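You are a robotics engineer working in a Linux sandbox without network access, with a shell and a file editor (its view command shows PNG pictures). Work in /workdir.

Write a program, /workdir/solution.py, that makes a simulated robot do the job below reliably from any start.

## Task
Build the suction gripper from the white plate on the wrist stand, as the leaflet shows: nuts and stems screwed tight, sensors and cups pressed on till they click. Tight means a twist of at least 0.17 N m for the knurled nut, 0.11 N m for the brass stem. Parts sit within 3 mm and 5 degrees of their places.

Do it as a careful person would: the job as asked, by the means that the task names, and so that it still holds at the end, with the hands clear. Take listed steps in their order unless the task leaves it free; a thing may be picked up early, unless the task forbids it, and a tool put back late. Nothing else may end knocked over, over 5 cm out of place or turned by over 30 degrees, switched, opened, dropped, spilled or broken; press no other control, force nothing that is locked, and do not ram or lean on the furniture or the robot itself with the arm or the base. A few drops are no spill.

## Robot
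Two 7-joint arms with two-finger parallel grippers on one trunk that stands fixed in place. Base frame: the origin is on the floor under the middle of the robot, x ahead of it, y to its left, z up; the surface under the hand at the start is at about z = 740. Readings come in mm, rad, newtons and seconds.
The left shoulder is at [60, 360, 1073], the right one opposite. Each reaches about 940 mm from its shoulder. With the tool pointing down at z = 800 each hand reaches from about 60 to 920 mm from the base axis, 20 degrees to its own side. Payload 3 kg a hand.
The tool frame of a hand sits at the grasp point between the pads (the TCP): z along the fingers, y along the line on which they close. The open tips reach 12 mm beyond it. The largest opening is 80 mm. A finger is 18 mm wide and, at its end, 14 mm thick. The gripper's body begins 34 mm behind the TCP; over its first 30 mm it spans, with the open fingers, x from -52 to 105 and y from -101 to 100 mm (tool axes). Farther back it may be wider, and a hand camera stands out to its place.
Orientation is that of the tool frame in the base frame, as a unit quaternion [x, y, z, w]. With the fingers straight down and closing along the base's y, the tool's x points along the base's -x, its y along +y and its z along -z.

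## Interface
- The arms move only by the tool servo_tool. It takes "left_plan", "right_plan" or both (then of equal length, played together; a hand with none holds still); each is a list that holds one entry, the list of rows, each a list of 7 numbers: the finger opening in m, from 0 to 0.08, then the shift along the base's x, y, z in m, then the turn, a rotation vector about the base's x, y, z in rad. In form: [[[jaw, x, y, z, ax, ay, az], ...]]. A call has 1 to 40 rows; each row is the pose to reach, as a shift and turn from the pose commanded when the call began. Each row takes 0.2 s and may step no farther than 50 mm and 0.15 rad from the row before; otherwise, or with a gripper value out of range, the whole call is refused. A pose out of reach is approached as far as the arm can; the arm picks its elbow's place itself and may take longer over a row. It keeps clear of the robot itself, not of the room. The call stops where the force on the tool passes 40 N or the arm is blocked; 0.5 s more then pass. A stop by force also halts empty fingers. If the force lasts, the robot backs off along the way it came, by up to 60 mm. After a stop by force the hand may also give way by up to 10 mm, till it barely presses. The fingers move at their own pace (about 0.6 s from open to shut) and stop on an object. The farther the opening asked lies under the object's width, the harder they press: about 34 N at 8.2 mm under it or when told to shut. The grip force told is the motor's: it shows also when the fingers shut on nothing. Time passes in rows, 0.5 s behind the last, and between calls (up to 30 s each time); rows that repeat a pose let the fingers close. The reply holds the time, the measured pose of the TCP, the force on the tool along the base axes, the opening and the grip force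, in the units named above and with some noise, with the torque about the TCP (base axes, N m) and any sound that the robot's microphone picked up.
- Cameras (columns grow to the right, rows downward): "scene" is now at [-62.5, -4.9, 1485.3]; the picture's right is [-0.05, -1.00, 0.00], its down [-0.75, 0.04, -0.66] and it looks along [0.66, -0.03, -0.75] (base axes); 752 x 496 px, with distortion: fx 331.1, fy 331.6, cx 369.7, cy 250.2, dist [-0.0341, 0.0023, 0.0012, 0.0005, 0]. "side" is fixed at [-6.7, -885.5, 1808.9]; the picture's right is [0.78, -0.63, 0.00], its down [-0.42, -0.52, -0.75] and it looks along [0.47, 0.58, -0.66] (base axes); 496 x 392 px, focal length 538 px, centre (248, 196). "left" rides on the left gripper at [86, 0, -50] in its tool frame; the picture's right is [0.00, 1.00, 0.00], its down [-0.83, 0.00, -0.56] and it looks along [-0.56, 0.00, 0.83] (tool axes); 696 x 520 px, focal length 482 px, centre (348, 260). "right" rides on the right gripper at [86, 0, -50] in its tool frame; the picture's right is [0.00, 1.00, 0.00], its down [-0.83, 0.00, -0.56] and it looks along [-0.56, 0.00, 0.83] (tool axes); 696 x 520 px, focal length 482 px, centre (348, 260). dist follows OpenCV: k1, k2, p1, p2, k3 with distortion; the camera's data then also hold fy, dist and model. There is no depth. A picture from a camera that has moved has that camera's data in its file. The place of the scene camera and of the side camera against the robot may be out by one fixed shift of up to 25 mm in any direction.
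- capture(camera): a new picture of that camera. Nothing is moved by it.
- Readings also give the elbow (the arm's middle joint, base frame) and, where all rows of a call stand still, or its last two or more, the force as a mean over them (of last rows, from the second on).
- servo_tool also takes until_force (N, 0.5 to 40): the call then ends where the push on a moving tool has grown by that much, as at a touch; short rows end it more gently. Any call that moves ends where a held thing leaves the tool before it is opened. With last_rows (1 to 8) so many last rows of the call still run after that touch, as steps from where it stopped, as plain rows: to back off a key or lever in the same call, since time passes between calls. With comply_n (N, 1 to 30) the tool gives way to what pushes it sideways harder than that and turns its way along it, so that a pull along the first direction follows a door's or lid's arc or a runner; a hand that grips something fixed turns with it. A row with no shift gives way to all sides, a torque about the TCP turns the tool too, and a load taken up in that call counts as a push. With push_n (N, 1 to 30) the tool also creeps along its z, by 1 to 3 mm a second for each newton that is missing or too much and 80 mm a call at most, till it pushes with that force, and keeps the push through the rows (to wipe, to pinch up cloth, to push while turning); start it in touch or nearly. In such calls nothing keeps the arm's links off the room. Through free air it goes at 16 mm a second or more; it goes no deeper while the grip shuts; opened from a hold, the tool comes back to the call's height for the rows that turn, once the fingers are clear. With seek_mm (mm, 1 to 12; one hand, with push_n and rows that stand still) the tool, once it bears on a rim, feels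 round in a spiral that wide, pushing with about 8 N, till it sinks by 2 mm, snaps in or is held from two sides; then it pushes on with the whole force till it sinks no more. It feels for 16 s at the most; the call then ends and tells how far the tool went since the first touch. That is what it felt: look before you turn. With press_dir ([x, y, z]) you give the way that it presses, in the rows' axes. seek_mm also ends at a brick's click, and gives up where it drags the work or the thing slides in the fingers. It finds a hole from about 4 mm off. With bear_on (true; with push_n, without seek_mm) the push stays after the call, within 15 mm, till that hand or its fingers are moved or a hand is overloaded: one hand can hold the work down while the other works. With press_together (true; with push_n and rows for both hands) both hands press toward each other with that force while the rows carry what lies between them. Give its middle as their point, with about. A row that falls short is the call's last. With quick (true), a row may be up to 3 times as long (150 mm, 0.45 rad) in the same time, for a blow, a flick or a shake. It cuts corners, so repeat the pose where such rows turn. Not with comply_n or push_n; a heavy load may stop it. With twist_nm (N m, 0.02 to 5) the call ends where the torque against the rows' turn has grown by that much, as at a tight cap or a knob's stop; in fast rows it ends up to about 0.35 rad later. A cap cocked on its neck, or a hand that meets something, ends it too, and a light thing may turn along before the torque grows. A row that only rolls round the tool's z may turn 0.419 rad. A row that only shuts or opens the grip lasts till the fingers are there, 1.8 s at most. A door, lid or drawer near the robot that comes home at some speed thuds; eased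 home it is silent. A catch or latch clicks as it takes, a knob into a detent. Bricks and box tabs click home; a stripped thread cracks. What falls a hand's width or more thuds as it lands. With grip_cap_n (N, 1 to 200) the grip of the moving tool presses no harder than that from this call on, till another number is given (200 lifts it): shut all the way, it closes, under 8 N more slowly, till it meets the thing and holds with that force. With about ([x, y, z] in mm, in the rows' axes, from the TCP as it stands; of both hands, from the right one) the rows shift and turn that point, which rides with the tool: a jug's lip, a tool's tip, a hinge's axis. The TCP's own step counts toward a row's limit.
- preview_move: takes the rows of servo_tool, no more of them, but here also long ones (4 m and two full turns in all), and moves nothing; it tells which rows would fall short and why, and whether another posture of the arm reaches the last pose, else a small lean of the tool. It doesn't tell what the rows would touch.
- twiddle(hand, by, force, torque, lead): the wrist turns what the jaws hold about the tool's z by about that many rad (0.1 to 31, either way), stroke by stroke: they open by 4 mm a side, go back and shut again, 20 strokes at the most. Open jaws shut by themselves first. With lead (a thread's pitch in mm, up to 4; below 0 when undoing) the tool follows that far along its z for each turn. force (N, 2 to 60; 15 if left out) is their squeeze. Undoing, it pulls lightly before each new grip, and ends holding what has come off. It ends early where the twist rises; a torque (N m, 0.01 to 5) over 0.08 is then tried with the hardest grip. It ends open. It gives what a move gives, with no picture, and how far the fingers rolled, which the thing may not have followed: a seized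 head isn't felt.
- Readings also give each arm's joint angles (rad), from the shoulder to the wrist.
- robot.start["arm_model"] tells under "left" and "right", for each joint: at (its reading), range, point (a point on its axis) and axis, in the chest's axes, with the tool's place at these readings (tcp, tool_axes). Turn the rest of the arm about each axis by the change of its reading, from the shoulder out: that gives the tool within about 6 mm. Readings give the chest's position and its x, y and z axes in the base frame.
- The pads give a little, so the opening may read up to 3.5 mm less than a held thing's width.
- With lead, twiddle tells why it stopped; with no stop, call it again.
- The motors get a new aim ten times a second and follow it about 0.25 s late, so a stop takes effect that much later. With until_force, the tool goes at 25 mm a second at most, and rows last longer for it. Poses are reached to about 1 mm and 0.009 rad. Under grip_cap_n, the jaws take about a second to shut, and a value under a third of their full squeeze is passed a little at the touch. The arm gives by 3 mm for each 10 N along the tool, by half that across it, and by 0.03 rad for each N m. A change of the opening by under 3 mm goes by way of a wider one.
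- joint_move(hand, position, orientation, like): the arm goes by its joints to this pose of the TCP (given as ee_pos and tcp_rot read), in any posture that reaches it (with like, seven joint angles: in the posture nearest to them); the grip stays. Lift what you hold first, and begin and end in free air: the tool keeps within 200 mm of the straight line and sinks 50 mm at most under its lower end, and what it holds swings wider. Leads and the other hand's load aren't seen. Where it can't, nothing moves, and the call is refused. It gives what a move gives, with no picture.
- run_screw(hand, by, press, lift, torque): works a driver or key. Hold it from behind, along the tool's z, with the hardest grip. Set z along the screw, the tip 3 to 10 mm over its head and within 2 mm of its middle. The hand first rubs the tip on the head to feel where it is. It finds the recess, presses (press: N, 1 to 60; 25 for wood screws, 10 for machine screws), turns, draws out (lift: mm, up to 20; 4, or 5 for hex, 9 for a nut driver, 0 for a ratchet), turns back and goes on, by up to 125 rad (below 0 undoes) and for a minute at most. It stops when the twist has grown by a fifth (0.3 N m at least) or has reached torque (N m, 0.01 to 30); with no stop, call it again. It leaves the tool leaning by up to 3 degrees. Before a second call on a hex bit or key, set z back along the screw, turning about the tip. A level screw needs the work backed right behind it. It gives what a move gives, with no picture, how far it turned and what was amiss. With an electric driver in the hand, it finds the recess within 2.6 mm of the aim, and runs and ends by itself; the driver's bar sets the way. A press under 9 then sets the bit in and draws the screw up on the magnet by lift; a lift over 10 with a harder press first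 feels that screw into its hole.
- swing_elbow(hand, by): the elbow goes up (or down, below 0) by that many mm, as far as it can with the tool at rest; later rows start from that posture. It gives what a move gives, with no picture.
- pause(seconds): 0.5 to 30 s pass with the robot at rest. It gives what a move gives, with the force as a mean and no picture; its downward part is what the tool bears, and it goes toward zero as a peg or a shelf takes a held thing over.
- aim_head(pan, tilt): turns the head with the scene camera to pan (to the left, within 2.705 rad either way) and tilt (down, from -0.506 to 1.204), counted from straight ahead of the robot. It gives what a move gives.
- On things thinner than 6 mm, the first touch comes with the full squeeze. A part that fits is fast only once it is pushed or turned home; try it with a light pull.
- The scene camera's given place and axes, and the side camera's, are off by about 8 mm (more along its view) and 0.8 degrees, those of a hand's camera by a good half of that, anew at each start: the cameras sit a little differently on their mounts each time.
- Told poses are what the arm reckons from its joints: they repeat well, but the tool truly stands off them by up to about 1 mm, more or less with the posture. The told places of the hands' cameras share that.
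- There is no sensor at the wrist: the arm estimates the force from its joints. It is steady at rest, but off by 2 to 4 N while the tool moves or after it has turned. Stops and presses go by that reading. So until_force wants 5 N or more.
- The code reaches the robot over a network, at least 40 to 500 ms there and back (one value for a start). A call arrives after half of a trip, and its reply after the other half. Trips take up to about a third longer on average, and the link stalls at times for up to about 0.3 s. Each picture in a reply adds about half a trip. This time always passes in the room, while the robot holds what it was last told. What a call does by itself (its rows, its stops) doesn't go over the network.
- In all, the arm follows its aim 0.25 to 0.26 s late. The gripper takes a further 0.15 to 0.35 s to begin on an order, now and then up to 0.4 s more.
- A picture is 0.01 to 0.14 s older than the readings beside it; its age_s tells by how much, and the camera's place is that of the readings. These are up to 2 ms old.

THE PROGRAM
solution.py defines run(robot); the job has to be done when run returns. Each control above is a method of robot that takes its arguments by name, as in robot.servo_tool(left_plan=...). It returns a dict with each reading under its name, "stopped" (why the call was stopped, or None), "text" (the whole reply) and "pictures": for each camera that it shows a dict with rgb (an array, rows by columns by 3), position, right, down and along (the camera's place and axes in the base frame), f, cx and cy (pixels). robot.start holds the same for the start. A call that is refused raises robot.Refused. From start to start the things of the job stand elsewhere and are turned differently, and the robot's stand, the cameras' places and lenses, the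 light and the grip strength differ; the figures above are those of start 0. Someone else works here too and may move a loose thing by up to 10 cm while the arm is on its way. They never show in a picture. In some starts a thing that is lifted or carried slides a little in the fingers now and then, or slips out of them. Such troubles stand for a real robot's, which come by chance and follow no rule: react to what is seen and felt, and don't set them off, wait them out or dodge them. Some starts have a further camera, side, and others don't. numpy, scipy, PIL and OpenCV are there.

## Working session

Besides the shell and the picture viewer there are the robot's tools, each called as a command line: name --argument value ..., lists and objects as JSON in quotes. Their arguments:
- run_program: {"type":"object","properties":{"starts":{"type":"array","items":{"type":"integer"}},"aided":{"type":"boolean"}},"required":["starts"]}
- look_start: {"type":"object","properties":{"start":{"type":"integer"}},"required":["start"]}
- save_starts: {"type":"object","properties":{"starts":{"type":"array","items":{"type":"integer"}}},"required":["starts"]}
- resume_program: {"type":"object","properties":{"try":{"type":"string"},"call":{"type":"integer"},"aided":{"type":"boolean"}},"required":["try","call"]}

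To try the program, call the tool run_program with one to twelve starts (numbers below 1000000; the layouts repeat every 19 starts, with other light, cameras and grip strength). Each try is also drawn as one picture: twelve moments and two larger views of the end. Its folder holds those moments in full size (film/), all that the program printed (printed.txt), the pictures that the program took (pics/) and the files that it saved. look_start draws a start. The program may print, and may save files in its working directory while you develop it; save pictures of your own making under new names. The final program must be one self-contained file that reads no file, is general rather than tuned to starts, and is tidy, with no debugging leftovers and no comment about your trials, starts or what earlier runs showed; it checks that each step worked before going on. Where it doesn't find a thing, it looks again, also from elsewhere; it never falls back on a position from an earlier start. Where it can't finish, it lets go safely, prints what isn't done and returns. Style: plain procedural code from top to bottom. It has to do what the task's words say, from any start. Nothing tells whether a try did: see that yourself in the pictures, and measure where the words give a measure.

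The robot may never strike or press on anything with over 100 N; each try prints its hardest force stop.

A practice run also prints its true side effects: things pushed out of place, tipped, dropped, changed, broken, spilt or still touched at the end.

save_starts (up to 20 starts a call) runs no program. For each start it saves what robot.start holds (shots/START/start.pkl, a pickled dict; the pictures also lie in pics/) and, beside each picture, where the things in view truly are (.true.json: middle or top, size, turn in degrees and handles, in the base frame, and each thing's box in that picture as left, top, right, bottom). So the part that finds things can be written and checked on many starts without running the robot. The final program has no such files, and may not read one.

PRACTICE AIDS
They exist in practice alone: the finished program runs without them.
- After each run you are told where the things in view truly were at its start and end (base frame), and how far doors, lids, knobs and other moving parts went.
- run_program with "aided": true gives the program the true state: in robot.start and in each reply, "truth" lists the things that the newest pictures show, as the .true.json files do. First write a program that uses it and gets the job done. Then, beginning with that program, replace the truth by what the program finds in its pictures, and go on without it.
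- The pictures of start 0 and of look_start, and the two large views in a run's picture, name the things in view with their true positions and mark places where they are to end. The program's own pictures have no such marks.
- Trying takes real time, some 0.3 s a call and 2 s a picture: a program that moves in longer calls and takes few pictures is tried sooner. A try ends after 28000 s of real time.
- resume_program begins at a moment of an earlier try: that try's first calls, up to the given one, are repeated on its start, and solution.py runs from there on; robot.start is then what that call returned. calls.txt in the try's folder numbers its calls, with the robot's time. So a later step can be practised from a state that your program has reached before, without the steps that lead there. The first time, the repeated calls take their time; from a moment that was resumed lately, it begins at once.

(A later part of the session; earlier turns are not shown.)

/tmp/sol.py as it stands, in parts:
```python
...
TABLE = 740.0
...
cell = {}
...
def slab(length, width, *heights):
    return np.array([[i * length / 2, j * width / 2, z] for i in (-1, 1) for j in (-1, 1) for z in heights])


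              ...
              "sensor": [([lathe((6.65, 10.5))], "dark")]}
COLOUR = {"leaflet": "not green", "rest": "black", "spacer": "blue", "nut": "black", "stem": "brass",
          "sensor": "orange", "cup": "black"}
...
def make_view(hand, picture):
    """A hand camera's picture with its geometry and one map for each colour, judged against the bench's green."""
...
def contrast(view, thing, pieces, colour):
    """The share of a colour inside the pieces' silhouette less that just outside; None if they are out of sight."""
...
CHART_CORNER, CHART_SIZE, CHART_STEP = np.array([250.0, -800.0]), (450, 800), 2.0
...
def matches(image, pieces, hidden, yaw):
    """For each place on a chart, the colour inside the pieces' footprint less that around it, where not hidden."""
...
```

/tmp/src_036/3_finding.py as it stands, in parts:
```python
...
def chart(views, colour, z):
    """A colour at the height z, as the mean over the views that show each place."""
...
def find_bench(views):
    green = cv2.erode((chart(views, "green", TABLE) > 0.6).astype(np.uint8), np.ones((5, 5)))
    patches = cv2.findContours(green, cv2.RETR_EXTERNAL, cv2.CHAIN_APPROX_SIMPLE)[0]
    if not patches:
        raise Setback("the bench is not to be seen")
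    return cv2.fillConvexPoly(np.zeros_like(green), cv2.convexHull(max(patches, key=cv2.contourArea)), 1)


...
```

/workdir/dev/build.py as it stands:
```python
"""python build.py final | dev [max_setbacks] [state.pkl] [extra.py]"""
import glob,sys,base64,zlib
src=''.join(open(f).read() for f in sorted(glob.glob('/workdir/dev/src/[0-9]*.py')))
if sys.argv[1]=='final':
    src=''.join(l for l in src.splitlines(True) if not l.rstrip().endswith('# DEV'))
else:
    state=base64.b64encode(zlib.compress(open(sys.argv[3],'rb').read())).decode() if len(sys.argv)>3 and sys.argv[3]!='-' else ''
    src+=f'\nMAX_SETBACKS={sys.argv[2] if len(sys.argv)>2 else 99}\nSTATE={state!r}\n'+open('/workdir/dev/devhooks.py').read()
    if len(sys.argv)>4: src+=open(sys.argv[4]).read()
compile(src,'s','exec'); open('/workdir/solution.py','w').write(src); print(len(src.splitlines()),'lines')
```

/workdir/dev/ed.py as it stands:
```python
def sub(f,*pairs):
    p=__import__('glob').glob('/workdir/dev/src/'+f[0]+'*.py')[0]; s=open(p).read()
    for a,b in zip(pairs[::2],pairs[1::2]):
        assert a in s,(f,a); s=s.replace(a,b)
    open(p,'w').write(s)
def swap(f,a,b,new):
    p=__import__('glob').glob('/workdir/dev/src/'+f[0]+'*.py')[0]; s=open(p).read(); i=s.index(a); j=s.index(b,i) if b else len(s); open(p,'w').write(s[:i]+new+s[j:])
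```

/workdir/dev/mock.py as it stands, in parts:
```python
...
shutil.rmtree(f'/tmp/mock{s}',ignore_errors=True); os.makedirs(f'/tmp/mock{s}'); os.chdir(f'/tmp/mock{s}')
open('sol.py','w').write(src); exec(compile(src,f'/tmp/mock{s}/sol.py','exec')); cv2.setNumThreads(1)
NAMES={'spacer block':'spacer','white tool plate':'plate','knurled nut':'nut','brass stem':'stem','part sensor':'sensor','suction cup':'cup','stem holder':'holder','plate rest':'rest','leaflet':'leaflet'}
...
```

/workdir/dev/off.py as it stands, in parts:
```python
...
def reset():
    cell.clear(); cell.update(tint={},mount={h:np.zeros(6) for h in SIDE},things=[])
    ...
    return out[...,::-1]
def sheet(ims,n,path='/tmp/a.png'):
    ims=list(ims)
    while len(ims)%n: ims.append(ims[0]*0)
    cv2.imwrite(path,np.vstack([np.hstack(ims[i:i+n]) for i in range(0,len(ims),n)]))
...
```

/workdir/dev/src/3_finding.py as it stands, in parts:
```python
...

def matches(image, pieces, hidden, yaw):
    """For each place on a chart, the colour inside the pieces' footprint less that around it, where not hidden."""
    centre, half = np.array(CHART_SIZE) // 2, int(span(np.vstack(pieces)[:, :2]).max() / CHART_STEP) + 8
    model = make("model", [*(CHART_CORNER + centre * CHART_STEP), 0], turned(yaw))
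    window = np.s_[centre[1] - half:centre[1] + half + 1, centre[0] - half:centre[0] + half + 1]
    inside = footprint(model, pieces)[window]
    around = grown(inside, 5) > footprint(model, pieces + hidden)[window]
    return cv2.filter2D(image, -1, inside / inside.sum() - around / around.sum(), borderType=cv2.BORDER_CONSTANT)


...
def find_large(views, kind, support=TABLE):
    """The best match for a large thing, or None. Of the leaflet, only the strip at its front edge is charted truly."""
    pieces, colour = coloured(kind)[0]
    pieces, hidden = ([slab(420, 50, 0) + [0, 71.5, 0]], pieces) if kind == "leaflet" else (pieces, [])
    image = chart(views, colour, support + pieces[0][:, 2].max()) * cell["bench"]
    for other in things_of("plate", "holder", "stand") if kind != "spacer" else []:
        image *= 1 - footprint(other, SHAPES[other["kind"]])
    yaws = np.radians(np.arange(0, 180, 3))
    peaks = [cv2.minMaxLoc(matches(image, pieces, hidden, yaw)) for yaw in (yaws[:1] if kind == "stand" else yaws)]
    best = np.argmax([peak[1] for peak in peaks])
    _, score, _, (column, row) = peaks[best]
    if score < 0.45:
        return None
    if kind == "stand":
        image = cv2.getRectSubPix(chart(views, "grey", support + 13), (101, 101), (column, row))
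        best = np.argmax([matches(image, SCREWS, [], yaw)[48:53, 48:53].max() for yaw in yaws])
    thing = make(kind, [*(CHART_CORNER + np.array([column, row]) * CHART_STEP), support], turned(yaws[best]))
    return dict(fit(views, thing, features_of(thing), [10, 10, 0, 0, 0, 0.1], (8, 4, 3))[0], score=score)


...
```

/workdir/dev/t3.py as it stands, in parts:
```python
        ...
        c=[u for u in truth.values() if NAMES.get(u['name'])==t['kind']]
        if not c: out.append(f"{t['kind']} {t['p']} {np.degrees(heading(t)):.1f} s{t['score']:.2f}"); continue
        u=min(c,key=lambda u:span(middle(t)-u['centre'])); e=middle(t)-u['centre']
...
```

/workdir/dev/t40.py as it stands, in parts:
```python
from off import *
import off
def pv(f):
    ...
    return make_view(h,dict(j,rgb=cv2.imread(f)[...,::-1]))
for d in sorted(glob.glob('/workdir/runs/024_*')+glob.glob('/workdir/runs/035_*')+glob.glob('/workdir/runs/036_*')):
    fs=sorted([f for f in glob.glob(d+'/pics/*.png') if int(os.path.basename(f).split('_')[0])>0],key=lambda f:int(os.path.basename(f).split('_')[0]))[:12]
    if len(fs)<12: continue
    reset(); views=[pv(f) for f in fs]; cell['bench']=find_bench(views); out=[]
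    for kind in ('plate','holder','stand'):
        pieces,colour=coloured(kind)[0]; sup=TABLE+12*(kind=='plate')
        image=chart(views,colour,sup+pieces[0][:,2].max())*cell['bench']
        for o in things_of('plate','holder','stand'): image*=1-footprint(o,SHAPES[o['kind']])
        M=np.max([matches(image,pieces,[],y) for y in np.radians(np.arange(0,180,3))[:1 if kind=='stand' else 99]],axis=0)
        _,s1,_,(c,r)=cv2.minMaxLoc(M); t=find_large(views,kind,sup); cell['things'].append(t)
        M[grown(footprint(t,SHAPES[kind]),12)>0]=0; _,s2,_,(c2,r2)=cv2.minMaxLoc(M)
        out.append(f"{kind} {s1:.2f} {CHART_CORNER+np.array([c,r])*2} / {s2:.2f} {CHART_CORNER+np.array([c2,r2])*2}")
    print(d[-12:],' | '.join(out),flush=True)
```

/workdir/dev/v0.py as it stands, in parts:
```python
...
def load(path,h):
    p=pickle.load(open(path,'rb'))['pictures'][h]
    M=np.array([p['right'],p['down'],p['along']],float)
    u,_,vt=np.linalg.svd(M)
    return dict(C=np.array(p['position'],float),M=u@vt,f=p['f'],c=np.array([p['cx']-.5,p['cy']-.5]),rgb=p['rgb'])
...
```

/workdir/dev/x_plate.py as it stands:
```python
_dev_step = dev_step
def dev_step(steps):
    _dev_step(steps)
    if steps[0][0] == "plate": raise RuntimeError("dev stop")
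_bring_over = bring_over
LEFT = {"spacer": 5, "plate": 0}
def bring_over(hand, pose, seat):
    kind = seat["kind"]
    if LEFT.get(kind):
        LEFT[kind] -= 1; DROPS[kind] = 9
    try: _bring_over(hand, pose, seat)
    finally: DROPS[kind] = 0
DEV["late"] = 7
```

```bash
cd /workdir/dev; python - <<'E'
from ed import *
sub('3','''def matches(image, pieces, hidden, yaw):
    """For each place on a chart, the colour inside the pieces' footprint less that around it, where not hidden."""
''','''def matches(image, pieces, hidden, yaw, unseen=0):
    """For each place on a chart, the colour inside the pieces' footprint less that around it, where not hidden.

    What is unseen around the footprint gives no contrast.
    """
''','''    return cv2.filter2D(image, -1, inside / inside.sum() - around / around.sum(), borderType=cv2.BORDER_CONSTANT)
''','''    return (cv2.filter2D(image, -1, inside / inside.sum(), borderType=cv2.BORDER_CONSTANT)
            - cv2.filter2D(image + unseen, -1, around / around.sum(), borderType=cv2.BORDER_CONSTANT))
''','''    peaks = [cv2.minMaxLoc(matches(image, pieces, hidden, yaw)) for yaw in (yaws[:1] if kind == "stand" else yaws)]
''','''    peaks = [cv2.minMaxLoc(matches(image, pieces, hidden, yaw, 1 - cell["bench"]))
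             for yaw in (yaws[:1] if kind == "stand" else yaws)]
''')
s=open('t40.py').read()
s=s.replace("for kind in ('plate','holder','stand'):","for kind in ('plate','holder','stand','leaflet','spacer'):")
s=s.replace("sup=TABLE+12*(kind=='plate')","sup=TABLE+12*(kind=='plate'); pieces, hidden = ([slab(420, 50, 0) + [0, 71.5, 0]], pieces) if kind == 'leaflet' else (pieces, [])")
s=s.replace("matches(image,pieces,[],y)","matches(image,pieces,hidden,y,1-cell['bench'])").replace("np.arange(0,180,3)","np.arange(0,180,6)")
s=s.replace("{s2:.2f} {CHART_CORNER+np.array([c2,r2])*2}","{s2:.2f}").replace("{s1:.2f}","{t['score']:.2f}")
s=s.replace("glob.glob('/workdir/runs/036_*')):","glob.glob('/workdir/runs/036_*'))[int(sys.argv[1])::2]:").replace("import off","cv2.setNumThreads(1)")
open('t40.py','w').write(s)
E
(OMP_NUM_THREADS=1 timeout 570 python t40.py 0 > /tmp/a0.txt 2>&1 &) ; OMP_NUM_THREADS=1 timeout 570 python t40.py 1 > /tmp/a1.txt 2>&1; sleep 5; sort /tmp/a0.txt /tmp/a1.txt | sed 's/  */ /g; s/\[ /[/g'
```

```text
024_start100 plate 0.80 [542. -86.] / 0.41 | holder 0.91 [642. 250.] / 0.40 | stand 0.72 [664. -48.] / 0.43 | leaflet 0.83 [918. -80.] / 0.35 | spacer 0.88 [500. -412.] / 0.09
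024_start101 plate 0.85 [540. 66.] / 0.41 | holder 0.87 [630. 358.] / 0.59 | stand 0.75 [654. 52.] / 0.39 | leaflet 0.76 [936. 102.] / 0.34 | spacer 0.91 [468. -260.] / 0.04
024_start102 plate 0.82 [552. -164.] / 0.59 | holder 0.84 [692. 206.] / 0.41 | stand 0.84 [714. -102.] / 0.46 | leaflet 0.80 [984. -150.] / 0.33 | spacer 0.84 [656. -468.] / 0.11
024_start103 plate 0.83 [492. -130.] / 0.48 | holder 0.87 [736. 170.] / 0.53 | stand 0.85 [658. -148.] / 0.53 | leaflet 0.81 [948. -144.] / 0.35 | spacer 0.87 [682. -318.] / 0.08
024_start104 plate 0.92 [516. 56.] / 0.42 | holder 0.89 [636. 352.] / 0.57 | stand 0.88 [656. 50.] / 0.38 | leaflet 0.86 [924. 72.] / 0.36 | spacer 0.87 [846. -278.] / 0.07
024_start105 plate 0.73 [598. -176.] / 0.51 | holder 0.81 [692. 202.] / 0.41 | stand 0.70 [702. -102.] / 0.49 | leaflet 0.77 [980. -56.] / 0.30 | spacer 0.73 [506. -416.] / 0.01
024_start106 plate 0.72 [552. -84.] / 0.44 | holder 0.75 [682. 168.] / 0.52 | stand 0.81 [712. -154.] / 0.39 | leaflet 0.69 [968. -114.] / 0.30 | spacer 0.91 [714. -558.] / 0.05
024_start107 plate 0.81 [516. 52.] / 0.43 | holder 0.85 [632. 356.] / 0.54 | stand 0.77 [656. 52.] / 0.40 | leaflet 0.81 [902. -22.] / 0.34 | spacer 0.83 [740. -214.] / 0.10
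024_start108 plate 0.85 [546. -92.] / 0.51 | holder 0.90 [690. 254.] / 0.45 | stand 0.86 [714. -54.] / 0.48 | leaflet 0.83 [978. -68.] / 0.33 | spacer 0.84 [742. -216.] / 0.05
024_start109 plate 0.81 [480. -22.] / 0.40 | holder 0.86 [640. 258.] / 0.45 | stand 0.80 [664. -48.] / 0.43 | leaflet 0.83 [912. -90.] / 0.33 | spacer 0.80 [746. -450.] / 0.08
035_start110 plate 0.65 [604. 16.] / 0.46 | holder 0.75 [686. 310.] / 0.74 | stand 0.73 [716. 4.] / 0.43 | leaflet 0.79 [944. 118.] / 0.38 | spacer 0.87 [754. -238.] / 0.07
035_start111 plate 0.87 [550. 46.] / 0.41 | holder 0.90 [640. 356.] / 0.57 | stand 0.86 [662. 50.] / 0.36 | leaflet 0.80 [940. 58.] / 0.34 | spacer 0.84 [514. -252.] / 0.06
035_start112 plate 0.89 [566. -114.] / 0.60 | holder 0.89 [690. 198.] / 0.40 | stand 0.87 [710. -102.] / 0.47 | leaflet 0.69 [998. -106.] / 0.33 | spacer 0.84 [682. -476.] / 0.04
035_start113 plate 0.90 [516. -48.] / 0.42 | holder 0.91 [634. 258.] / 0.55 | stand 0.88 [656. -50.] / 0.38 | leaflet 0.85 [916. 22.] / 0.34 | spacer 0.93 [424. -280.] / 0.07
035_start114 plate 0.84 [520. -98.] / 0.43 | holder 0.87 [642. 206.] / 0.49 | stand 0.85 [660. -98.] / 0.46 | leaflet 0.78 [932. -140.] / 0.33 | spacer 0.89 [706. -376.] / 0.08
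035_start115 plate 0.80 [530. -14.] / 0.41 | holder 0.82 [636. 250.] / 0.60 | stand 0.71 [654. -50.] / 0.36 | leaflet 0.84 [926. -24.] / 0.31 | spacer 0.85 [540. -376.] / 0.04
035_start116 plate 0.85 [538. -220.] / 0.46 | holder 0.81 [634. 154.] / 0.65 | stand 0.85 [658. -150.] / 0.44 | leaflet 0.76 [936. -248.] / 0.36 | spacer 0.88 [746. -256.] / 0.07
035_start117 plate 0.78 [538. 36.] / 0.43 | holder 0.81 [638. 352.] / 0.65 | stand 0.80 [658. 50.] / 0.35 | leaflet 0.80 [928. -38.] / 0.34 | spacer 0.83 [668. -234.] / 0.08
035_start118 plate 0.83 [516. -80.] / 0.41 | holder 0.91 [644. 314.] / 0.52 | stand 0.83 [662. -2.] / 0.38 | leaflet 0.83 [916. -22.] / 0.33 | spacer 0.74 [614. -168.] / 0.06
035_start119 plate 0.81 [536. -92.] / 0.41 | holder 0.82 [640. 254.] / 0.44 | stand 0.80 [658. -52.] / 0.41 | leaflet 0.81 [912. -76.] / 0.34 | spacer 0.78 [494. -412.] / 0.10
035_start120 plate 0.78 [548. 66.] / 0.44 | holder 0.91 [638. 362.] / 0.53 | stand 0.80 [660. 56.] / 0.43 | leaflet 0.77 [942. 110.] / 0.33 | spacer 0.92 [476. -250.] / 0.04
035_start121 plate 0.81 [548. -160.] / 0.57 | holder 0.85 [686. 204.] / 0.44 | stand 0.85 [710. -100.] / 0.49 | leaflet 0.80 [984. -148.] / 0.32 | spacer 0.83 [654. -462.] / 0.11
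036_start122 plate 0.91 [494. -134.] / 0.50 | holder 0.85 [738. 172.] / 0.58 | stand 0.91 [658. -154.] / 0.50 | leaflet 0.79 [950. -142.] / 0.33 | spacer 0.87 [686. -324.] / 0.06
036_start123 plate 0.86 [518. 60.] / 0.42 | holder 0.91 [638. 356.] / 0.58 | stand 0.81 [656. 50.] / 0.37 | leaflet 0.81 [926. 70.] / 0.36 | spacer 0.85 [846. -282.] / 0.07
036_start124 plate 0.87 [608. -176.] / 0.62 | holder 0.88 [690. 198.] / 0.42 | stand 0.89 [710. -102.] / 0.51 | leaflet 0.85 [986. -52.] / 0.32 | spacer 0.82 [518. -418.] / 0.01
036_start125 plate 0.88 [554. -74.] / 0.53 | holder 0.87 [690. 156.] / 0.51 | stand 0.92 [712. -144.] / 0.42 | leaflet 0.84 [978. -122.] / 0.34 | spacer 0.92 [716. -550.] / 0.06
036_start126 plate 0.76 [518. 54.] / 0.41 | holder 0.87 [638. 360.] / 0.52 | stand 0.82 [660. 54.] / 0.40 | leaflet 0.81 [908. -24.] / 0.31 | spacer 0.82 [746. -208.] / 0.06
036_start127 plate 0.83 [536. -86.] / 0.46 | holder 0.83 [682. 256.] / 0.48 | stand 0.87 [704. -48.] / 0.48 | leaflet 0.85 [966. -68.] / 0.32 | spacer 0.82 [730. -210.] / 0.05
036_start128 plate 0.80 [468. -26.] / 0.44 | holder 0.91 [634. 254.] / 0.48 | stand 0.87 [654. -50.] / 0.40 | leaflet 0.82 [904. -94.] / 0.33 | spacer 0.87 [734. -454.] / 0.09
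036_start129 plate 0.62 [610. 18.] / 0.41 | holder 0.87 [702. 308.] / 0.52 | stand 0.69 [718. 4.] / 0.42 | leaflet 0.73 [958. 114.] / 0.35 | spacer 0.75 [746. -238.] / 0.03
036_start130 plate 0.70 [548. 40.] / 0.44 | holder 0.90 [646. 348.] / 0.58 | stand 0.72 [664. 46.] / 0.43 | leaflet 0.77 [938. 56.] / 0.30 | spacer 0.85 [506. -252.] / 0.04
036_start131 plate 0.86 [562. -108.] / 0.55 | holder 0.85 [682. 206.] / 0.41 | stand 0.87 [704. -96.] / 0.47 | leaflet 0.74 [990. -96.] / 0.32 | spacer 0.84 [678. -472.] / 0.03
036_start137 plate 0.71 [504. -76.] / 0.39 | holder 0.89 [646. 312.] / 0.48 | stand 0.69 [658. 0.] / 0.37 | leaflet 0.82 [908. -26.] / 0.29 | spacer 0.68 [602. -162.] / 0.05
```

```bash
cd /workdir/dev; cp /tmp/src_036/3_finding.py src/3_finding.py; cat > t41.py <<'E'
from off import *
def pv(f):
    j=json.load(open(f.replace('.png','.json'))); h='left' if 'left' in f else 'right'
    return make_view(h,dict(j,rgb=cv2.imread(f)[...,::-1]))
def first12(d):
    num=lambda f:int(os.path.basename(f).split('_')[0])
    return sorted([f for f in glob.glob(d+'/pics/*.png') if num(f)>0],key=num)[:12]
if __name__=='__main__':
    ims=[]
    for d in ('035_start110','036_start129','036_start124'):
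        reset(); views=[pv(f) for f in first12('/workdir/runs/'+d)]; cell['bench']=find_bench(views)
        for c,z in (('grey',17),('not green',0)):
            ims.append(cv2.resize((chart(views,c,TABLE+z)*(cell['bench']*.6+.4)*255).astype(np.uint8)[:, :400],None,fx=.62,fy=.62))
    cv2.imwrite('/tmp/a.png',np.hstack(ims))
E
python t41.py
```

```text
(no output)
```

View /tmp/a.png

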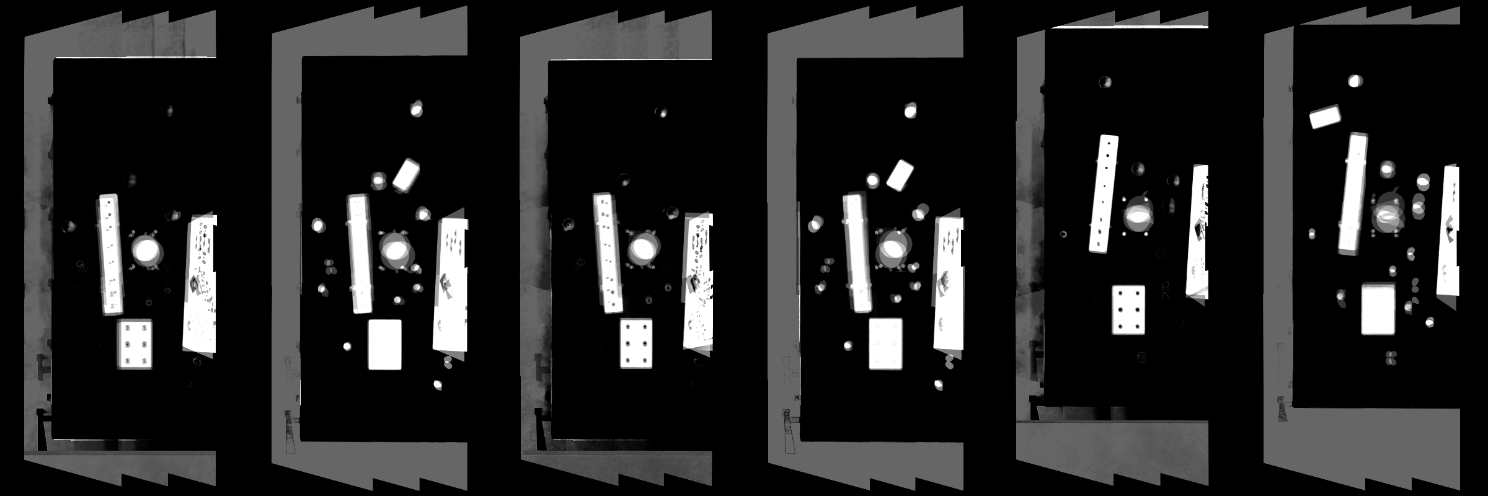

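```bash
cd /workdir/dev; python - <<'E'
from ed import *
sub('3','''def matches(image, pieces, hidden, yaw):
    """For each place on a chart, the colour inside the pieces' footprint less that around it, where not hidden."""
''','''def matches(image, pieces, hidden, yaw, unseen=0):
    """For each place on a chart, the colour inside the pieces' footprint less that around it, where not hidden.

    What is unseen around the footprint gives no contrast.
    """
''','''    return cv2.filter2D(image, -1, inside / inside.sum() - around / around.sum(), borderType=cv2.BORDER_CONSTANT)
''','''    return (cv2.filter2D(image, -1, inside / inside.sum(), borderType=cv2.BORDER_CONSTANT)
            - cv2.filter2D(image + unseen, -1, around / around.sum(), borderType=cv2.BORDER_CONSTANT))
''','''    image = chart(views, colour, support + pieces[0][:, 2].max()) * cell["bench"]
''','''    top = support + pieces[0][:, 2].max()
    image = chart(views, colour, top) * cell["bench"]
    unseen = 1 - chart(views, "green", top) - chart(views, "not green", top)
''','''    peaks = [cv2.minMaxLoc(matches(image, pieces, hidden, yaw)) for yaw in (yaws[:1] if kind == "stand" else yaws)]
''','''    peaks = [cv2.minMaxLoc(matches(image, pieces, hidden, yaw, unseen))
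             for yaw in (yaws[:1] if kind == "stand" else yaws)]
''')
s=open('t40.py').read()
s=s.replace("1-cell['bench'])","U)").replace("        M=np.max(","        top=sup+pieces[0][:,2].max(); U=1-chart(views,'green',top)-chart(views,'not green',top)\n        M=np.max(")
open('t40.py','w').write(s)
E
(OMP_NUM_THREADS=1 timeout 570 python t40.py 0 > /tmp/a0.txt 2>&1 &) ; OMP_NUM_THREADS=1 timeout 570 python t40.py 1 > /tmp/a1.txt 2>&1; sleep 5; sort /tmp/a0.txt /tmp/a1.txt | sed 's/\[[^]]*\]//g; s/  */ /g'
```

```text
024_start100 plate 0.80 / 0.36 | holder 0.91 / 0.40 | stand 0.72 / 0.33 | leaflet 0.83 / 0.35 | spacer 0.88 / 0.09
024_start101 plate 0.85 / 0.39 | holder 0.87 / 0.43 | stand 0.75 / 0.31 | leaflet 0.76 / 0.34 | spacer 0.91 / 0.06
024_start102 plate 0.82 / 0.34 | holder 0.84 / 0.33 | stand 0.84 / 0.21 | leaflet 0.81 / 0.33 | spacer 0.84 / 0.11
024_start103 plate 0.83 / 0.40 | holder 0.87 / 0.38 | stand 0.85 / 0.32 | leaflet 0.81 / 0.35 | spacer 0.87 / 0.08
024_start104 plate 0.92 / 0.34 | holder 0.89 / 0.43 | stand 0.88 / 0.31 | leaflet 0.86 / 0.36 | spacer 0.87 / 0.07
024_start105 plate 0.73 / 0.30 | holder 0.81 / 0.31 | stand 0.70 / 0.24 | leaflet 0.77 / 0.30 | spacer 0.73 / 0.04
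024_start106 plate 0.72 / 0.31 | holder 0.75 / 0.32 | stand 0.81 / 0.30 | leaflet 0.69 / 0.31 | spacer 0.91 / 0.05
024_start107 plate 0.81 / 0.36 | holder 0.85 / 0.42 | stand 0.77 / 0.31 | leaflet 0.81 / 0.34 | spacer 0.83 / 0.10
024_start108 plate 0.85 / 0.34 | holder 0.90 / 0.37 | stand 0.86 / 0.29 | leaflet 0.83 / 0.33 | spacer 0.84 / 0.05
024_start109 plate 0.81 / 0.37 | holder 0.86 / 0.40 | stand 0.80 / 0.29 | leaflet 0.83 / 0.33 | spacer 0.80 / 0.08
035_start110 plate 0.65 / 0.35 | holder 0.75 / 0.44 | stand 0.73 / 0.29 | leaflet 0.79 / 0.38 | spacer 0.87 / 0.07
035_start111 plate 0.87 / 0.39 | holder 0.90 / 0.39 | stand 0.86 / 0.32 | leaflet 0.80 / 0.34 | spacer 0.84 / 0.06
035_start112 plate 0.89 / 0.33 | holder 0.89 / 0.31 | stand 0.87 / 0.24 | leaflet 0.70 / 0.34 | spacer 0.84 / 0.04
035_start113 plate 0.90 / 0.39 | holder 0.91 / 0.43 | stand 0.88 / 0.34 | leaflet 0.85 / 0.34 | spacer 0.93 / 0.07
035_start114 plate 0.84 / 0.35 | holder 0.87 / 0.40 | stand 0.85 / 0.32 | leaflet 0.78 / 0.33 | spacer 0.89 / 0.08
035_start115 plate 0.80 / 0.36 | holder 0.82 / 0.46 | stand 0.71 / 0.35 | leaflet 0.84 / 0.31 | spacer 0.85 / 0.04
035_start116 plate 0.85 / 0.36 | holder 0.81 / 0.39 | stand 0.85 / 0.29 | leaflet 0.76 / 0.36 | spacer 0.88 / 0.07
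035_start117 plate 0.78 / 0.40 | holder 0.81 / 0.45 | stand 0.80 / 0.29 | leaflet 0.80 / 0.34 | spacer 0.83 / 0.08
035_start118 plate 0.83 / 0.36 | holder 0.91 / 0.45 | stand 0.83 / 0.35 | leaflet 0.83 / 0.33 | spacer 0.74 / 0.06
035_start119 plate 0.81 / 0.36 | holder 0.82 / 0.43 | stand 0.80 / 0.29 | leaflet 0.81 / 0.34 | spacer 0.78 / 0.10
035_start120 plate 0.78 / 0.38 | holder 0.91 / 0.43 | stand 0.80 / 0.33 | leaflet 0.77 / 0.33 | spacer 0.92 / 0.07
035_start121 plate 0.81 / 0.34 | holder 0.85 / 0.31 | stand 0.85 / 0.25 | leaflet 0.81 / 0.32 | spacer 0.83 / 0.11
036_start122 plate 0.91 / 0.38 | holder 0.85 / 0.39 | stand 0.91 / 0.29 | leaflet 0.79 / 0.33 | spacer 0.87 / 0.06
036_start123 plate 0.86 / 0.35 | holder 0.91 / 0.42 | stand 0.81 / 0.31 | leaflet 0.81 / 0.36 | spacer 0.85 / 0.07
036_start124 plate 0.87 / 0.34 | holder 0.88 / 0.32 | stand 0.89 / 0.26 | leaflet 0.85 / 0.32 | spacer 0.82 / 0.05
036_start125 plate 0.88 / 0.38 | holder 0.87 / 0.29 | stand 0.92 / 0.29 | leaflet 0.85 / 0.34 | spacer 0.92 / 0.06
036_start126 plate 0.76 / 0.35 | holder 0.87 / 0.44 | stand 0.82 / 0.33 | leaflet 0.81 / 0.31 | spacer 0.82 / 0.06
036_start127 plate 0.83 / 0.33 | holder 0.83 / 0.37 | stand 0.87 / 0.29 | leaflet 0.85 / 0.32 | spacer 0.82 / 0.05
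036_start128 plate 0.80 / 0.36 | holder 0.91 / 0.41 | stand 0.87 / 0.33 | leaflet 0.82 / 0.33 | spacer 0.87 / 0.09
036_start129 plate 0.62 / 0.34 | holder 0.87 / 0.36 | stand 0.69 / 0.33 | leaflet 0.73 / 0.35 | spacer 0.75 / 0.03
036_start130 plate 0.70 / 0.35 | holder 0.90 / 0.36 | stand 0.72 / 0.31 | leaflet 0.77 / 0.30 | spacer 0.85 / 0.04
036_start131 plate 0.86 / 0.32 | holder 0.85 / 0.33 | stand 0.87 / 0.27 | leaflet 0.75 / 0.32 | spacer 0.84 / 0.03
036_start133 plate 0.89 / 0.37 | holder 0.86 / 0.42 | stand 0.88 / 0.29 | leaflet 0.81 / 0.33 | spacer 0.90 / 0.08
036_start137 plate 0.71 / 0.32 | holder 0.89 / 0.42 | stand 0.69 / 0.34 | leaflet 0.82 / 0.34 | spacer 0.68 / 0.05
```

```bash
cd /workdir/dev; sed -e 's/LEFT = {"spacer": 5, "plate": 0}/LEFT = {"spacer": 0, "plate": 3}/; s/steps\[0\]\[0\] == "plate": raise/steps[0][0] == "nut": raise/' x_plate.py > x_plate2.py; grep -n 'LEFT =\|== "nut"' x_plate2.py; python build.py dev 14 - x_plate2.py
```

```text
4:    if steps[0][0] == "nut": raise RuntimeError("dev stop")
6:LEFT = {"spacer": 0, "plate": 3}
1803 lines
```

run_program --starts '[128,102,108,103,100,105,110,106]' --aided true

```text
start 128: the program ran to its end; ended at 800 s after 447 calls; force stops 0; side effects: none; picture: runs/039_start128/film.png
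truly, at the start (base frame, mm): spacer block middle [744.0, -454.0, 749.0], turned 147.0 degrees; white tool plate middle [476.0, -25.0, 756.0], turned -103.0 degrees; knurled nut middle [519.0, 230.0, 747.0], turned -98.0 degrees; knurled nut middle [579.0, 143.0, 747.0], turned -82.0 degrees; brass stem middle [502.0, 344.0, 757.0], turned 110.0 degrees; brass stem middle [599.0, 373.0, 757.0], turned 172.0 degrees; brass stem middle [583.0, 69.0, 757.0], turned 60.0 degrees; brass stem middle [506.0, 289.0, 757.0], turned -49.0 degrees; part sensor middle [545.0, 317.0, 762.0], turned -175.0 degrees; part sensor middle [770.0, 345.0, 762.0], turned 56.0 degrees; suction cup middle [686.0, -249.0, 755.0], turned -35.0 degrees; suction cup middle [576.0, -280.0, 755.0], turned -71.0 degrees; suction cup middle [716.0, -152.0, 755.0], turned 35.0 degrees; suction cup middle [623.0, -199.0, 755.0], turned 79.0 degrees; stem holder middle [640.0, 255.0, 748.0], turned -90.0 degrees; plate rest middle [476.0, -25.0, 746.0], turned -103.0 degrees
truly, at the end (base frame, mm): spacer block middle [660.0, -50.0, 799.0], turned -90.0 degrees; white tool plate middle [728.0, -63.0, 752.0], turned -90.0 degrees; knurled nut middle [519.0, 230.0, 747.0], turned -98.0 degrees; knurled nut middle [526.0, -360.0, 747.0], turned -73.0 degrees; brass stem middle [502.0, 344.0, 757.0], turned 110.0 degrees; brass stem middle [599.0, 373.0, 757.0], turned 172.0 degrees; brass stem middle [436.0, 217.0, 757.0], turned 61.0 degrees; brass stem middle [506.0, 289.0, 757.0], turned -49.0 degrees; part sensor middle [545.0, 317.0, 762.0], turned -175.0 degrees; part sensor middle [770.0, 345.0, 762.0], turned 56.0 degrees; suction cup middle [508.0, -270.0, 755.0], turned -35.0 degrees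; suction cup middle [576.0, -280.0, 755.0], turned -71.0 degrees; suction cup middle [436.0, 287.0, 755.0], turned 36.0 degrees; suction cup middle [437.0, -270.0, 755.0], turned 79.0 degrees; leaflet middle [914.0, -90.0, 873.0], turned -88.0 degrees; plate rest middle [447.0, -29.0, 746.0], turned -97.0 degrees
Setback with the plate: the plate has slipped out of the fingers
Setback with the plate: the plate has slipped out of the fingers
Setback with the plate: the nut has slipped out of the fingers
Setback with the plate: no plate can be picked up
Setback with the plate: no plate can be picked up
Setback with the plate: no plate can be picked up
time 799.2 calls 447 pictures 140 setbacks 6

start 102: the program ran to its end; ended at 1011 s after 615 calls; force stops 0; side effects: none; picture: runs/039_start102/film.png
truly, at the start (base frame, mm): spacer block middle [653.0, -466.0, 749.0], turned -36.0 degrees; white tool plate middle [547.0, -161.0, 756.0], turned -89.0 degrees; knurled nut middle [650.0, 9.0, 747.0], turned -146.0 degrees; knurled nut middle [468.0, 72.0, 747.0], turned -10.0 degrees; brass stem middle [789.0, 113.0, 757.0], turned -156.0 degrees; brass stem middle [710.0, -32.0, 767.0], turned 90.0 degrees; brass stem middle [818.0, 19.0, 757.0], turned -90.0 degrees; brass stem middle [795.0, -157.0, 757.0], turned 107.0 degrees; part sensor middle [588.0, 258.0, 762.0], turned 147.0 degrees; part sensor middle [713.0, 47.0, 762.0], turned -39.0 degrees; suction cup middle [719.0, -345.0, 755.0], turned -102.0 degrees; suction cup middle [643.0, -308.0, 755.0], turned -86.0 degrees; suction cup middle [696.0, -234.0, 755.0], turned 106.0 degrees; suction cup middle [632.0, -212.0, 755.0], turned -153.0 degrees; plate rest middle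 [547.0, -161.0, 746.0], turned -89.0 degrees
truly, at the end (base frame, mm): spacer block middle [710.0, -100.0, 799.0], turned 90.0 degrees; white tool plate middle [711.0, -100.0, 812.0], turned -90.0 degrees; knurled nut middle [508.0, 198.0, 747.0], turned -146.0 degrees; knurled nut middle [468.0, 72.0, 747.0], turned -10.0 degrees; brass stem middle [789.0, 113.0, 757.0], turned -156.0 degrees; brass stem middle [579.0, 343.0, 757.0], turned 119.0 degrees; brass stem middle [525.0, 90.0, 757.0], turned -60.0 degrees; brass stem middle [544.0, 235.0, 757.0], turned 137.0 degrees; part sensor middle [588.0, 258.0, 762.0], turned 147.0 degrees; part sensor middle [561.0, 126.0, 762.0], turned -39.0 degrees; suction cup middle [472.0, 144.0, 755.0], turned -103.0 degrees; suction cup middle [580.0, 181.0, 755.0], turned -56.0 degrees; suction cup middle [472.0, 253.0, 755.0], turned 105.0 degrees; suction cup middle [670.0, 360.0, 755.0], turned -150.0 degrees; plate rest middle [491.0, -157.0, 746.0], turned -100.0 degrees; leaflet middle [984.0, -152.0, 873.0], turned -87.0 degrees
Setback with the plate: the plate has slipped out of the fingers
Setback with the plate: the plate has slipped out of the fingers
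Setback with the plate: the plate has slipped out of the fingers
time 1010.8 calls 615 pictures 163 setbacks 3

start 108: the program ran to its end; ended at 867 s after 501 calls; force stops 0; side effects: none; picture: runs/039_start108/film.png
truly, at the start (base frame, mm): spacer block middle [738.0, -209.0, 749.0], turned -8.0 degrees; white tool plate middle [543.0, -87.0, 756.0], turned -85.0 degrees; knurled nut middle [565.0, 196.0, 747.0], turned -5.0 degrees; knurled nut middle [805.0, 75.0, 747.0], turned 144.0 degrees; brass stem middle [561.0, 252.0, 757.0], turned 104.0 degrees; brass stem middle [766.0, 386.0, 757.0], turned 121.0 degrees; brass stem middle [862.0, 199.0, 757.0], turned -172.0 degrees; brass stem middle [602.0, 150.0, 757.0], turned -2.0 degrees; part sensor middle [742.0, 113.0, 762.0], turned 65.0 degrees; part sensor middle [807.0, 165.0, 762.0], turned 141.0 degrees; suction cup middle [828.0, -107.0, 755.0], turned -42.0 degrees; suction cup middle [512.0, -386.0, 755.0], turned -50.0 degrees; suction cup middle [631.0, -314.0, 755.0], turned 30.0 degrees; suction cup middle [821.0, -351.0, 755.0], turned -143.0 degrees; plate rest middle [543.0, -87.0, 746.0], turned -85.0 degrees; stem holder middle [690.0, 255.0, 748.0], turned -90.0 degrees
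truly, at the end (base frame, mm): spacer block middle [711.0, -49.0, 799.0], turned 90.0 degrees; white tool plate middle [711.0, -50.0, 812.0], turned -90.0 degrees; knurled nut middle [565.0, 196.0, 747.0], turned -5.0 degrees; knurled nut middle [490.0, 252.0, 747.0], turned 143.0 degrees; brass stem middle [561.0, 252.0, 757.0], turned 104.0 degrees; brass stem middle [766.0, 386.0, 757.0], turned 121.0 degrees; brass stem middle [471.0, 127.0, 757.0], turned -171.0 degrees; brass stem middle [602.0, 150.0, 757.0], turned -2.0 degrees; part sensor middle [489.0, 180.0, 762.0], turned 65.0 degrees; part sensor middle [807.0, 165.0, 762.0], turned 141.0 degrees; suction cup middle [727.0, -415.0, 755.0], turned -70.0 degrees; suction cup middle [512.0, -386.0, 755.0], turned -50.0 degrees; suction cup middle [631.0, -314.0, 755.0], turned 30.0 degrees; suction cup middle [821.0, -351.0, 755.0], turned -143.0 degrees; plate rest middle [524.0, -83.0, 746.0], turned -88.0 degrees; leaflet middle [977.0, -67.0, 873.0], turned -93.0 degrees
Setback with the plate: the plate has slipped out of the fingers
Setback with the plate: the plate has slipped out of the fingers
Setback with the plate: the plate has slipped out of the fingers
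time 867.0 calls 501 pictures 142 setbacks 3

start 103: the program ran to its end; ended at 877 s after 410 calls; force stops 0; side effects: none; picture: runs/039_start103/film.png
truly, at the start (base frame, mm): spacer block middle [687.0, -320.0, 749.0], turned -40.0 degrees; white tool plate middle [495.0, -132.0, 756.0], turned -105.0 degrees; knurled nut middle [541.0, 96.0, 747.0], turned -65.0 degrees; knurled nut middle [768.0, -5.0, 747.0], turned 32.0 degrees; brass stem middle [772.0, 281.0, 749.0], turned -3.0 degrees; brass stem middle [745.0, -52.0, 757.0], turned -158.0 degrees; brass stem middle [552.0, 181.0, 757.0], turned 88.0 degrees; brass stem middle [605.0, -61.0, 757.0], turned -44.0 degrees; part sensor middle [779.0, -103.0, 762.0], turned 40.0 degrees; part sensor middle [456.0, 96.0, 762.0], turned -23.0 degrees; suction cup middle [778.0, -582.0, 755.0], turned -103.0 degrees; suction cup middle [685.0, -495.0, 755.0], turned 10.0 degrees; suction cup middle [749.0, -475.0, 755.0], turned 95.0 degrees; suction cup middle [794.0, -155.0, 755.0], turned 160.0 degrees; stem holder middle [737.0, 174.0, 748.0], turned -113.0 degrees; plate rest middle [495.0, -132.0, 746.0], turned -105.0 degrees
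truly, at the end (base frame, mm): spacer block middle [660.0, -150.0, 799.0], turned 90.0 degrees; white tool plate middle [661.0, -149.0, 812.0], turned -90.0 degrees; knurled nut middle [541.0, 96.0, 747.0], turned -65.0 degrees; knurled nut middle [438.0, 249.0, 747.0], turned 31.0 degrees; brass stem middle [599.0, 126.0, 757.0], turned 172.0 degrees; brass stem middle [436.0, 18.0, 757.0], turned -159.0 degrees; brass stem middle [552.0, 181.0, 757.0], turned 88.0 degrees; brass stem middle [472.0, 180.0, 757.0], turned -44.0 degrees; part sensor middle [507.0, 145.0, 762.0], turned 71.0 degrees; part sensor middle [456.0, 96.0, 762.0], turned -23.0 degrees; suction cup middle [778.0, -582.0, 755.0], turned -103.0 degrees; suction cup middle [685.0, -495.0, 755.0], turned 10.0 degrees; suction cup middle [749.0, -475.0, 755.0], turned 95.0 degrees; suction cup middle [508.0, 234.0, 755.0], turned 160.0 degrees; plate rest middle [495.0, -132.0, 746.0], turned -105.0 degrees; leaflet middle [950.0, -137.0, 873.0], turned -94.0 degrees
Setback with the spacer: the spacer is no longer where it was
Setback with the plate: the plate has slipped out of the fingers
Setback with the plate: the plate has slipped out of the fingers
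time 875.9 calls 410 pictures 120 setbacks 3

start 100: the program ran to its end; ended at 1330 s after 740 calls; force stops 1, the hardest at 40 N; side effects: none; picture: runs/039_start100/film.png
truly, at the start (base frame, mm): spacer block middle [496.0, -415.0, 749.0], turned 108.0 degrees; white tool plate middle [538.0, -89.0, 756.0], turned -95.0 degrees; knurled nut middle [620.0, 122.0, 747.0], turned 94.0 degrees; knurled nut middle [513.0, 292.0, 747.0], turned -140.0 degrees; brass stem middle [841.0, 268.0, 757.0], turned 105.0 degrees; brass stem middle [453.0, 79.0, 757.0], turned 152.0 degrees; brass stem middle [441.0, 283.0, 757.0], turned 148.0 degrees; brass stem middle [746.0, 225.0, 757.0], turned 119.0 degrees; part sensor middle [483.0, 207.0, 762.0], turned -89.0 degrees; part sensor middle [773.0, 43.0, 762.0], turned 80.0 degrees; suction cup middle [419.0, -152.0, 755.0], turned 59.0 degrees; suction cup middle [714.0, -156.0, 755.0], turned 126.0 degrees; suction cup middle [602.0, -322.0, 755.0], turned 12.0 degrees; suction cup middle [746.0, -6.0, 755.0], turned 17.0 degrees; stem holder middle [640.0, 255.0, 748.0], turned -90.0 degrees; plate rest middle [538.0, -89.0, 746.0], turned -95.0 degrees
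truly, at the end (base frame, mm): spacer block middle [660.0, -50.0, 799.0], turned -90.0 degrees; white tool plate middle [601.0, -54.0, 753.0], turned -90.0 degrees; knurled nut middle [526.0, 162.0, 747.0], turned 124.0 degrees; knurled nut middle [513.0, 292.0, 747.0], turned -140.0 degrees; brass stem middle [454.0, 143.0, 757.0], turned 105.0 degrees; brass stem middle [453.0, 79.0, 757.0], turned 152.0 degrees; brass stem middle [441.0, 283.0, 757.0], turned 148.0 degrees; brass stem middle [746.0, 225.0, 757.0], turned 119.0 degrees; part sensor middle [483.0, 207.0, 762.0], turned -89.0 degrees; part sensor middle [490.0, 108.0, 762.0], turned 80.0 degrees; suction cup middle [419.0, -152.0, 755.0], turned 59.0 degrees; suction cup middle [436.0, -288.0, 755.0], turned 126.0 degrees; suction cup middle [602.0, -322.0, 755.0], turned 12.0 degrees; suction cup middle [454.0, 0.0, 755.0], turned 51.0 degrees; plate rest middle [528.0, -89.0, 746.0], turned -94.0 degrees; stem holder middle [640.0, 255.0, 748.0], turned -90.0 degrees
Setback with the plate: the plate has slipped out of the fingers
Setback with the plate: the plate has slipped out of the fingers
Setback with the plate: the plate has slipped out of the fingers
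Setback with the plate: the fingers did not close on the end of the plate
Setback with the plate: the right arm fell short
Setback with the plate: the fingers did not close on the end of the plate
Setback with the plate: the fingers did not close on the end of the plate
Setback with the plate: the plate did not get to its rest: stopped in row 3 (left hand): the force on the tool changed by as much as was asked; the commanded pose now lies on the row's line, as far along as the tool got
Setback with the plate: the plate did not get to its rest: stopped in row 3 (left hand): the force on the tool changed by as much as was asked; the commanded pose now lies on the row's line, as far along as the tool got
Setback with the plate: the plate did not get to its rest: stopped in row 3 (left hand): the force on the tool changed by as much as was asked; the commanded pose now lies on the row's line, as far along as the tool got
time 1329.9 calls 740 pictures 204 setbacks 10

start 105: the program ran to its end; ended at 1002 s after 544 calls; force stops 0; side effects: none; picture: runs/039_start105/film.png
truly, at the start (base frame, mm): spacer block middle [518.0, -420.0, 749.0], turned -17.0 degrees; white tool plate middle [607.0, -175.0, 756.0], turned -84.0 degrees; knurled nut middle [477.0, -42.0, 747.0], turned 175.0 degrees; knurled nut middle [737.0, 75.0, 747.0], turned -42.0 degrees; brass stem middle [567.0, 164.0, 757.0], turned 118.0 degrees; brass stem middle [793.0, 21.0, 757.0], turned 48.0 degrees; brass stem middle [785.0, 198.0, 757.0], turned 5.0 degrees; brass stem middle [853.0, 248.0, 757.0], turned -137.0 degrees; part sensor middle [722.0, 356.0, 762.0], turned -130.0 degrees; part sensor middle [800.0, 142.0, 762.0], turned -123.0 degrees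; suction cup middle [714.0, -256.0, 755.0], turned -167.0 degrees; suction cup middle [608.0, -532.0, 755.0], turned 103.0 degrees; suction cup middle [828.0, -218.0, 755.0], turned 155.0 degrees; suction cup middle [814.0, -132.0, 755.0], turned -42.0 degrees; plate rest middle [607.0, -175.0, 746.0], turned -84.0 degrees; stem holder middle [690.0, 205.0, 748.0], turned -90.0 degrees
truly, at the end (base frame, mm): spacer block middle [710.0, -100.0, 799.0], turned 91.0 degrees; white tool plate middle [628.0, -133.0, 754.0], turned -103.0 degrees; knurled nut middle [477.0, -42.0, 747.0], turned 175.0 degrees; knurled nut middle [526.0, -1.0, 747.0], turned -42.0 degrees; brass stem middle [567.0, 164.0, 757.0], turned 118.0 degrees; brass stem middle [491.0, 34.0, 757.0], turned 48.0 degrees; brass stem middle [785.0, 198.0, 757.0], turned 5.0 degrees; brass stem middle [510.0, 197.0, 757.0], turned -147.0 degrees; part sensor middle [722.0, 356.0, 762.0], turned -130.0 degrees; part sensor middle [800.0, 142.0, 762.0], turned -123.0 degrees; suction cup middle [563.0, 91.0, 755.0], turned -168.0 degrees; suction cup middle [608.0, -532.0, 755.0], turned 103.0 degrees; suction cup middle [472.0, -109.0, 755.0], turned 156.0 degrees; suction cup middle [490.0, 127.0, 755.0], turned -43.0 degrees; plate rest middle [535.0, -175.0, 746.0], turned -115.0 degrees; leaflet middle [989.0, -49.0, 873.0], turned -86.0 degrees
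Setback with the spacer: the spacer has slipped out of the fingers
Setback with the plate: the plate has slipped out of the fingers
Setback with the plate: the plate has slipped out of the fingers
Setback with the plate: no plate can be picked up
Setback with the plate: no plate can be picked up
Setback with the plate: no plate can be picked up
time 1001.0 calls 544 pictures 156 setbacks 6

start 110: the program ran to its end; ended at 2424 s after 1187 calls; force stops 0; side effects: none; picture: runs/039_start110/film.png
truly, at the start (base frame, mm): spacer block middle [749.0, -239.0, 749.0], turned 121.0 degrees; white tool plate middle [604.0, 13.0, 756.0], turned -94.0 degrees; knurled nut middle [793.0, 119.0, 747.0], turned 129.0 degrees; knurled nut middle [730.0, 160.0, 747.0], turned 174.0 degrees; brass stem middle [484.0, 125.0, 757.0], turned -159.0 degrees; brass stem middle [858.0, 432.0, 757.0], turned -139.0 degrees; brass stem middle [567.0, 310.0, 757.0], turned 106.0 degrees; brass stem middle [784.0, 57.0, 757.0], turned -83.0 degrees; part sensor middle [504.0, 47.0, 762.0], turned 107.0 degrees; part sensor middle [879.0, 356.0, 762.0], turned 142.0 degrees; suction cup middle [803.0, -114.0, 755.0], turned 21.0 degrees; suction cup middle [779.0, -443.0, 755.0], turned -147.0 degrees; suction cup middle [468.0, -77.0, 755.0], turned -31.0 degrees; suction cup middle [659.0, -225.0, 755.0], turned -8.0 degrees; plate rest middle [604.0, 13.0, 746.0], turned -94.0 degrees; stem holder middle [690.0, 305.0, 748.0], turned -90.0 degrees
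truly, at the end (base frame, mm): spacer block middle [711.0, 0.0, 799.0], turned 90.0 degrees; white tool plate middle [710.0, 0.0, 812.0], turned -90.0 degrees; knurled nut middle [563.0, -234.0, 747.0], turned 68.0 degrees; knurled nut middle [472.0, 180.0, 747.0], turned 173.0 degrees; brass stem middle [490.0, 251.0, 757.0], turned -158.0 degrees; brass stem middle [470.0, 0.0, 757.0], turned -166.0 degrees; brass stem middle [567.0, 310.0, 757.0], turned 106.0 degrees; brass stem middle [473.0, 307.0, 757.0], turned 140.0 degrees; part sensor middle [490.0, 89.0, 762.0], turned 113.0 degrees; part sensor middle [544.0, 251.0, 762.0], turned -20.0 degrees; suction cup middle [473.0, -272.0, 755.0], turned -16.0 degrees; suction cup middle [779.0, -443.0, 755.0], turned -147.0 degrees; suction cup middle [639.0, -270.0, 755.0], turned -34.0 degrees; suction cup middle [509.0, -198.0, 755.0], turned -34.0 degrees; plate rest middle [522.0, 20.0, 746.0], turned -100.0 degrees; leaflet middle [953.0, 113.0, 873.0], turned -87.0 degrees
Setback with the spacer: the cup is no longer where it was
Setback with the spacer: the stem has slipped out of the fingers
Setback with the plate: no plate can be picked up
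Setback with the plate: the plate has slipped out of the fingers
Setback with the plate: the plate has slipped out of the fingers
Setback with the plate: the plate has slipped out of the fingers
time 2422.8 calls 1187 pictures 255 setbacks 6

start 106: the program ran to its end; ended at 496 s after 266 calls; force stops 0; side effects: none; picture: runs/039_start106/film.png
truly, at the start (base frame, mm): spacer block middle [713.0, -557.0, 749.0], turned -173.0 degrees; white tool plate middle [551.0, -80.0, 756.0], turned -91.0 degrees; knurled nut middle [543.0, 166.0, 747.0], turned 22.0 degrees; knurled nut middle [797.0, 134.0, 747.0], turned -163.0 degrees; brass stem middle [664.0, 276.0, 757.0], turned -125.0 degrees; brass stem middle [810.0, -202.0, 757.0], turned -34.0 degrees; brass stem middle [470.0, 196.0, 757.0], turned -74.0 degrees; brass stem middle [716.0, -36.0, 757.0], turned 26.0 degrees; part sensor middle [598.0, 193.0, 762.0], turned -112.0 degrees; part sensor middle [519.0, 216.0, 762.0], turned 134.0 degrees; suction cup middle [651.0, -244.0, 755.0], turned 7.0 degrees; suction cup middle [698.0, -475.0, 755.0], turned -133.0 degrees; suction cup middle [771.0, -360.0, 755.0], turned -21.0 degrees; suction cup middle [479.0, -416.0, 755.0], turned 96.0 degrees; stem holder middle [690.0, 155.0, 748.0], turned -90.0 degrees; plate rest middle [551.0, -80.0, 746.0], turned -91.0 degrees
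truly, at the end (base frame, mm): spacer block middle [710.0, -150.0, 799.0], turned -90.0 degrees; white tool plate middle [710.0, -156.0, 833.0], turned -77.0 degrees; knurled nut middle [543.0, 166.0, 747.0], turned 22.0 degrees; knurled nut middle [797.0, 134.0, 747.0], turned -163.0 degrees; brass stem middle [664.0, 276.0, 757.0], turned -125.0 degrees; brass stem middle [471.0, -17.0, 757.0], turned -37.0 degrees; brass stem middle [470.0, 196.0, 757.0], turned -74.0 degrees; brass stem middle [472.0, 127.0, 757.0], turned 56.0 degrees; part sensor middle [598.0, 193.0, 762.0], turned -112.0 degrees; part sensor middle [519.0, 216.0, 762.0], turned 134.0 degrees; suction cup middle [472.0, -143.0, 755.0], turned 7.0 degrees; suction cup middle [698.0, -475.0, 755.0], turned -133.0 degrees; suction cup middle [472.0, -215.0, 755.0], turned -21.0 degrees; suction cup middle [479.0, -416.0, 755.0], turned 96.0 degrees; plate rest middle [551.0, -80.0, 746.0], turned -91.0 degrees; leaflet middle [974.0, -128.0, 873.0], turned -96.0 degrees
Setback with the plate: the plate has slipped out of the fingers
Setback with the plate: the place of the plate is not to be seen
Setback with the plate: the place of the plate is not to be seen
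Setback with the plate: the place of the plate is not to be seen
time 495.0 calls 266 pictures 87 setbacks 4
```

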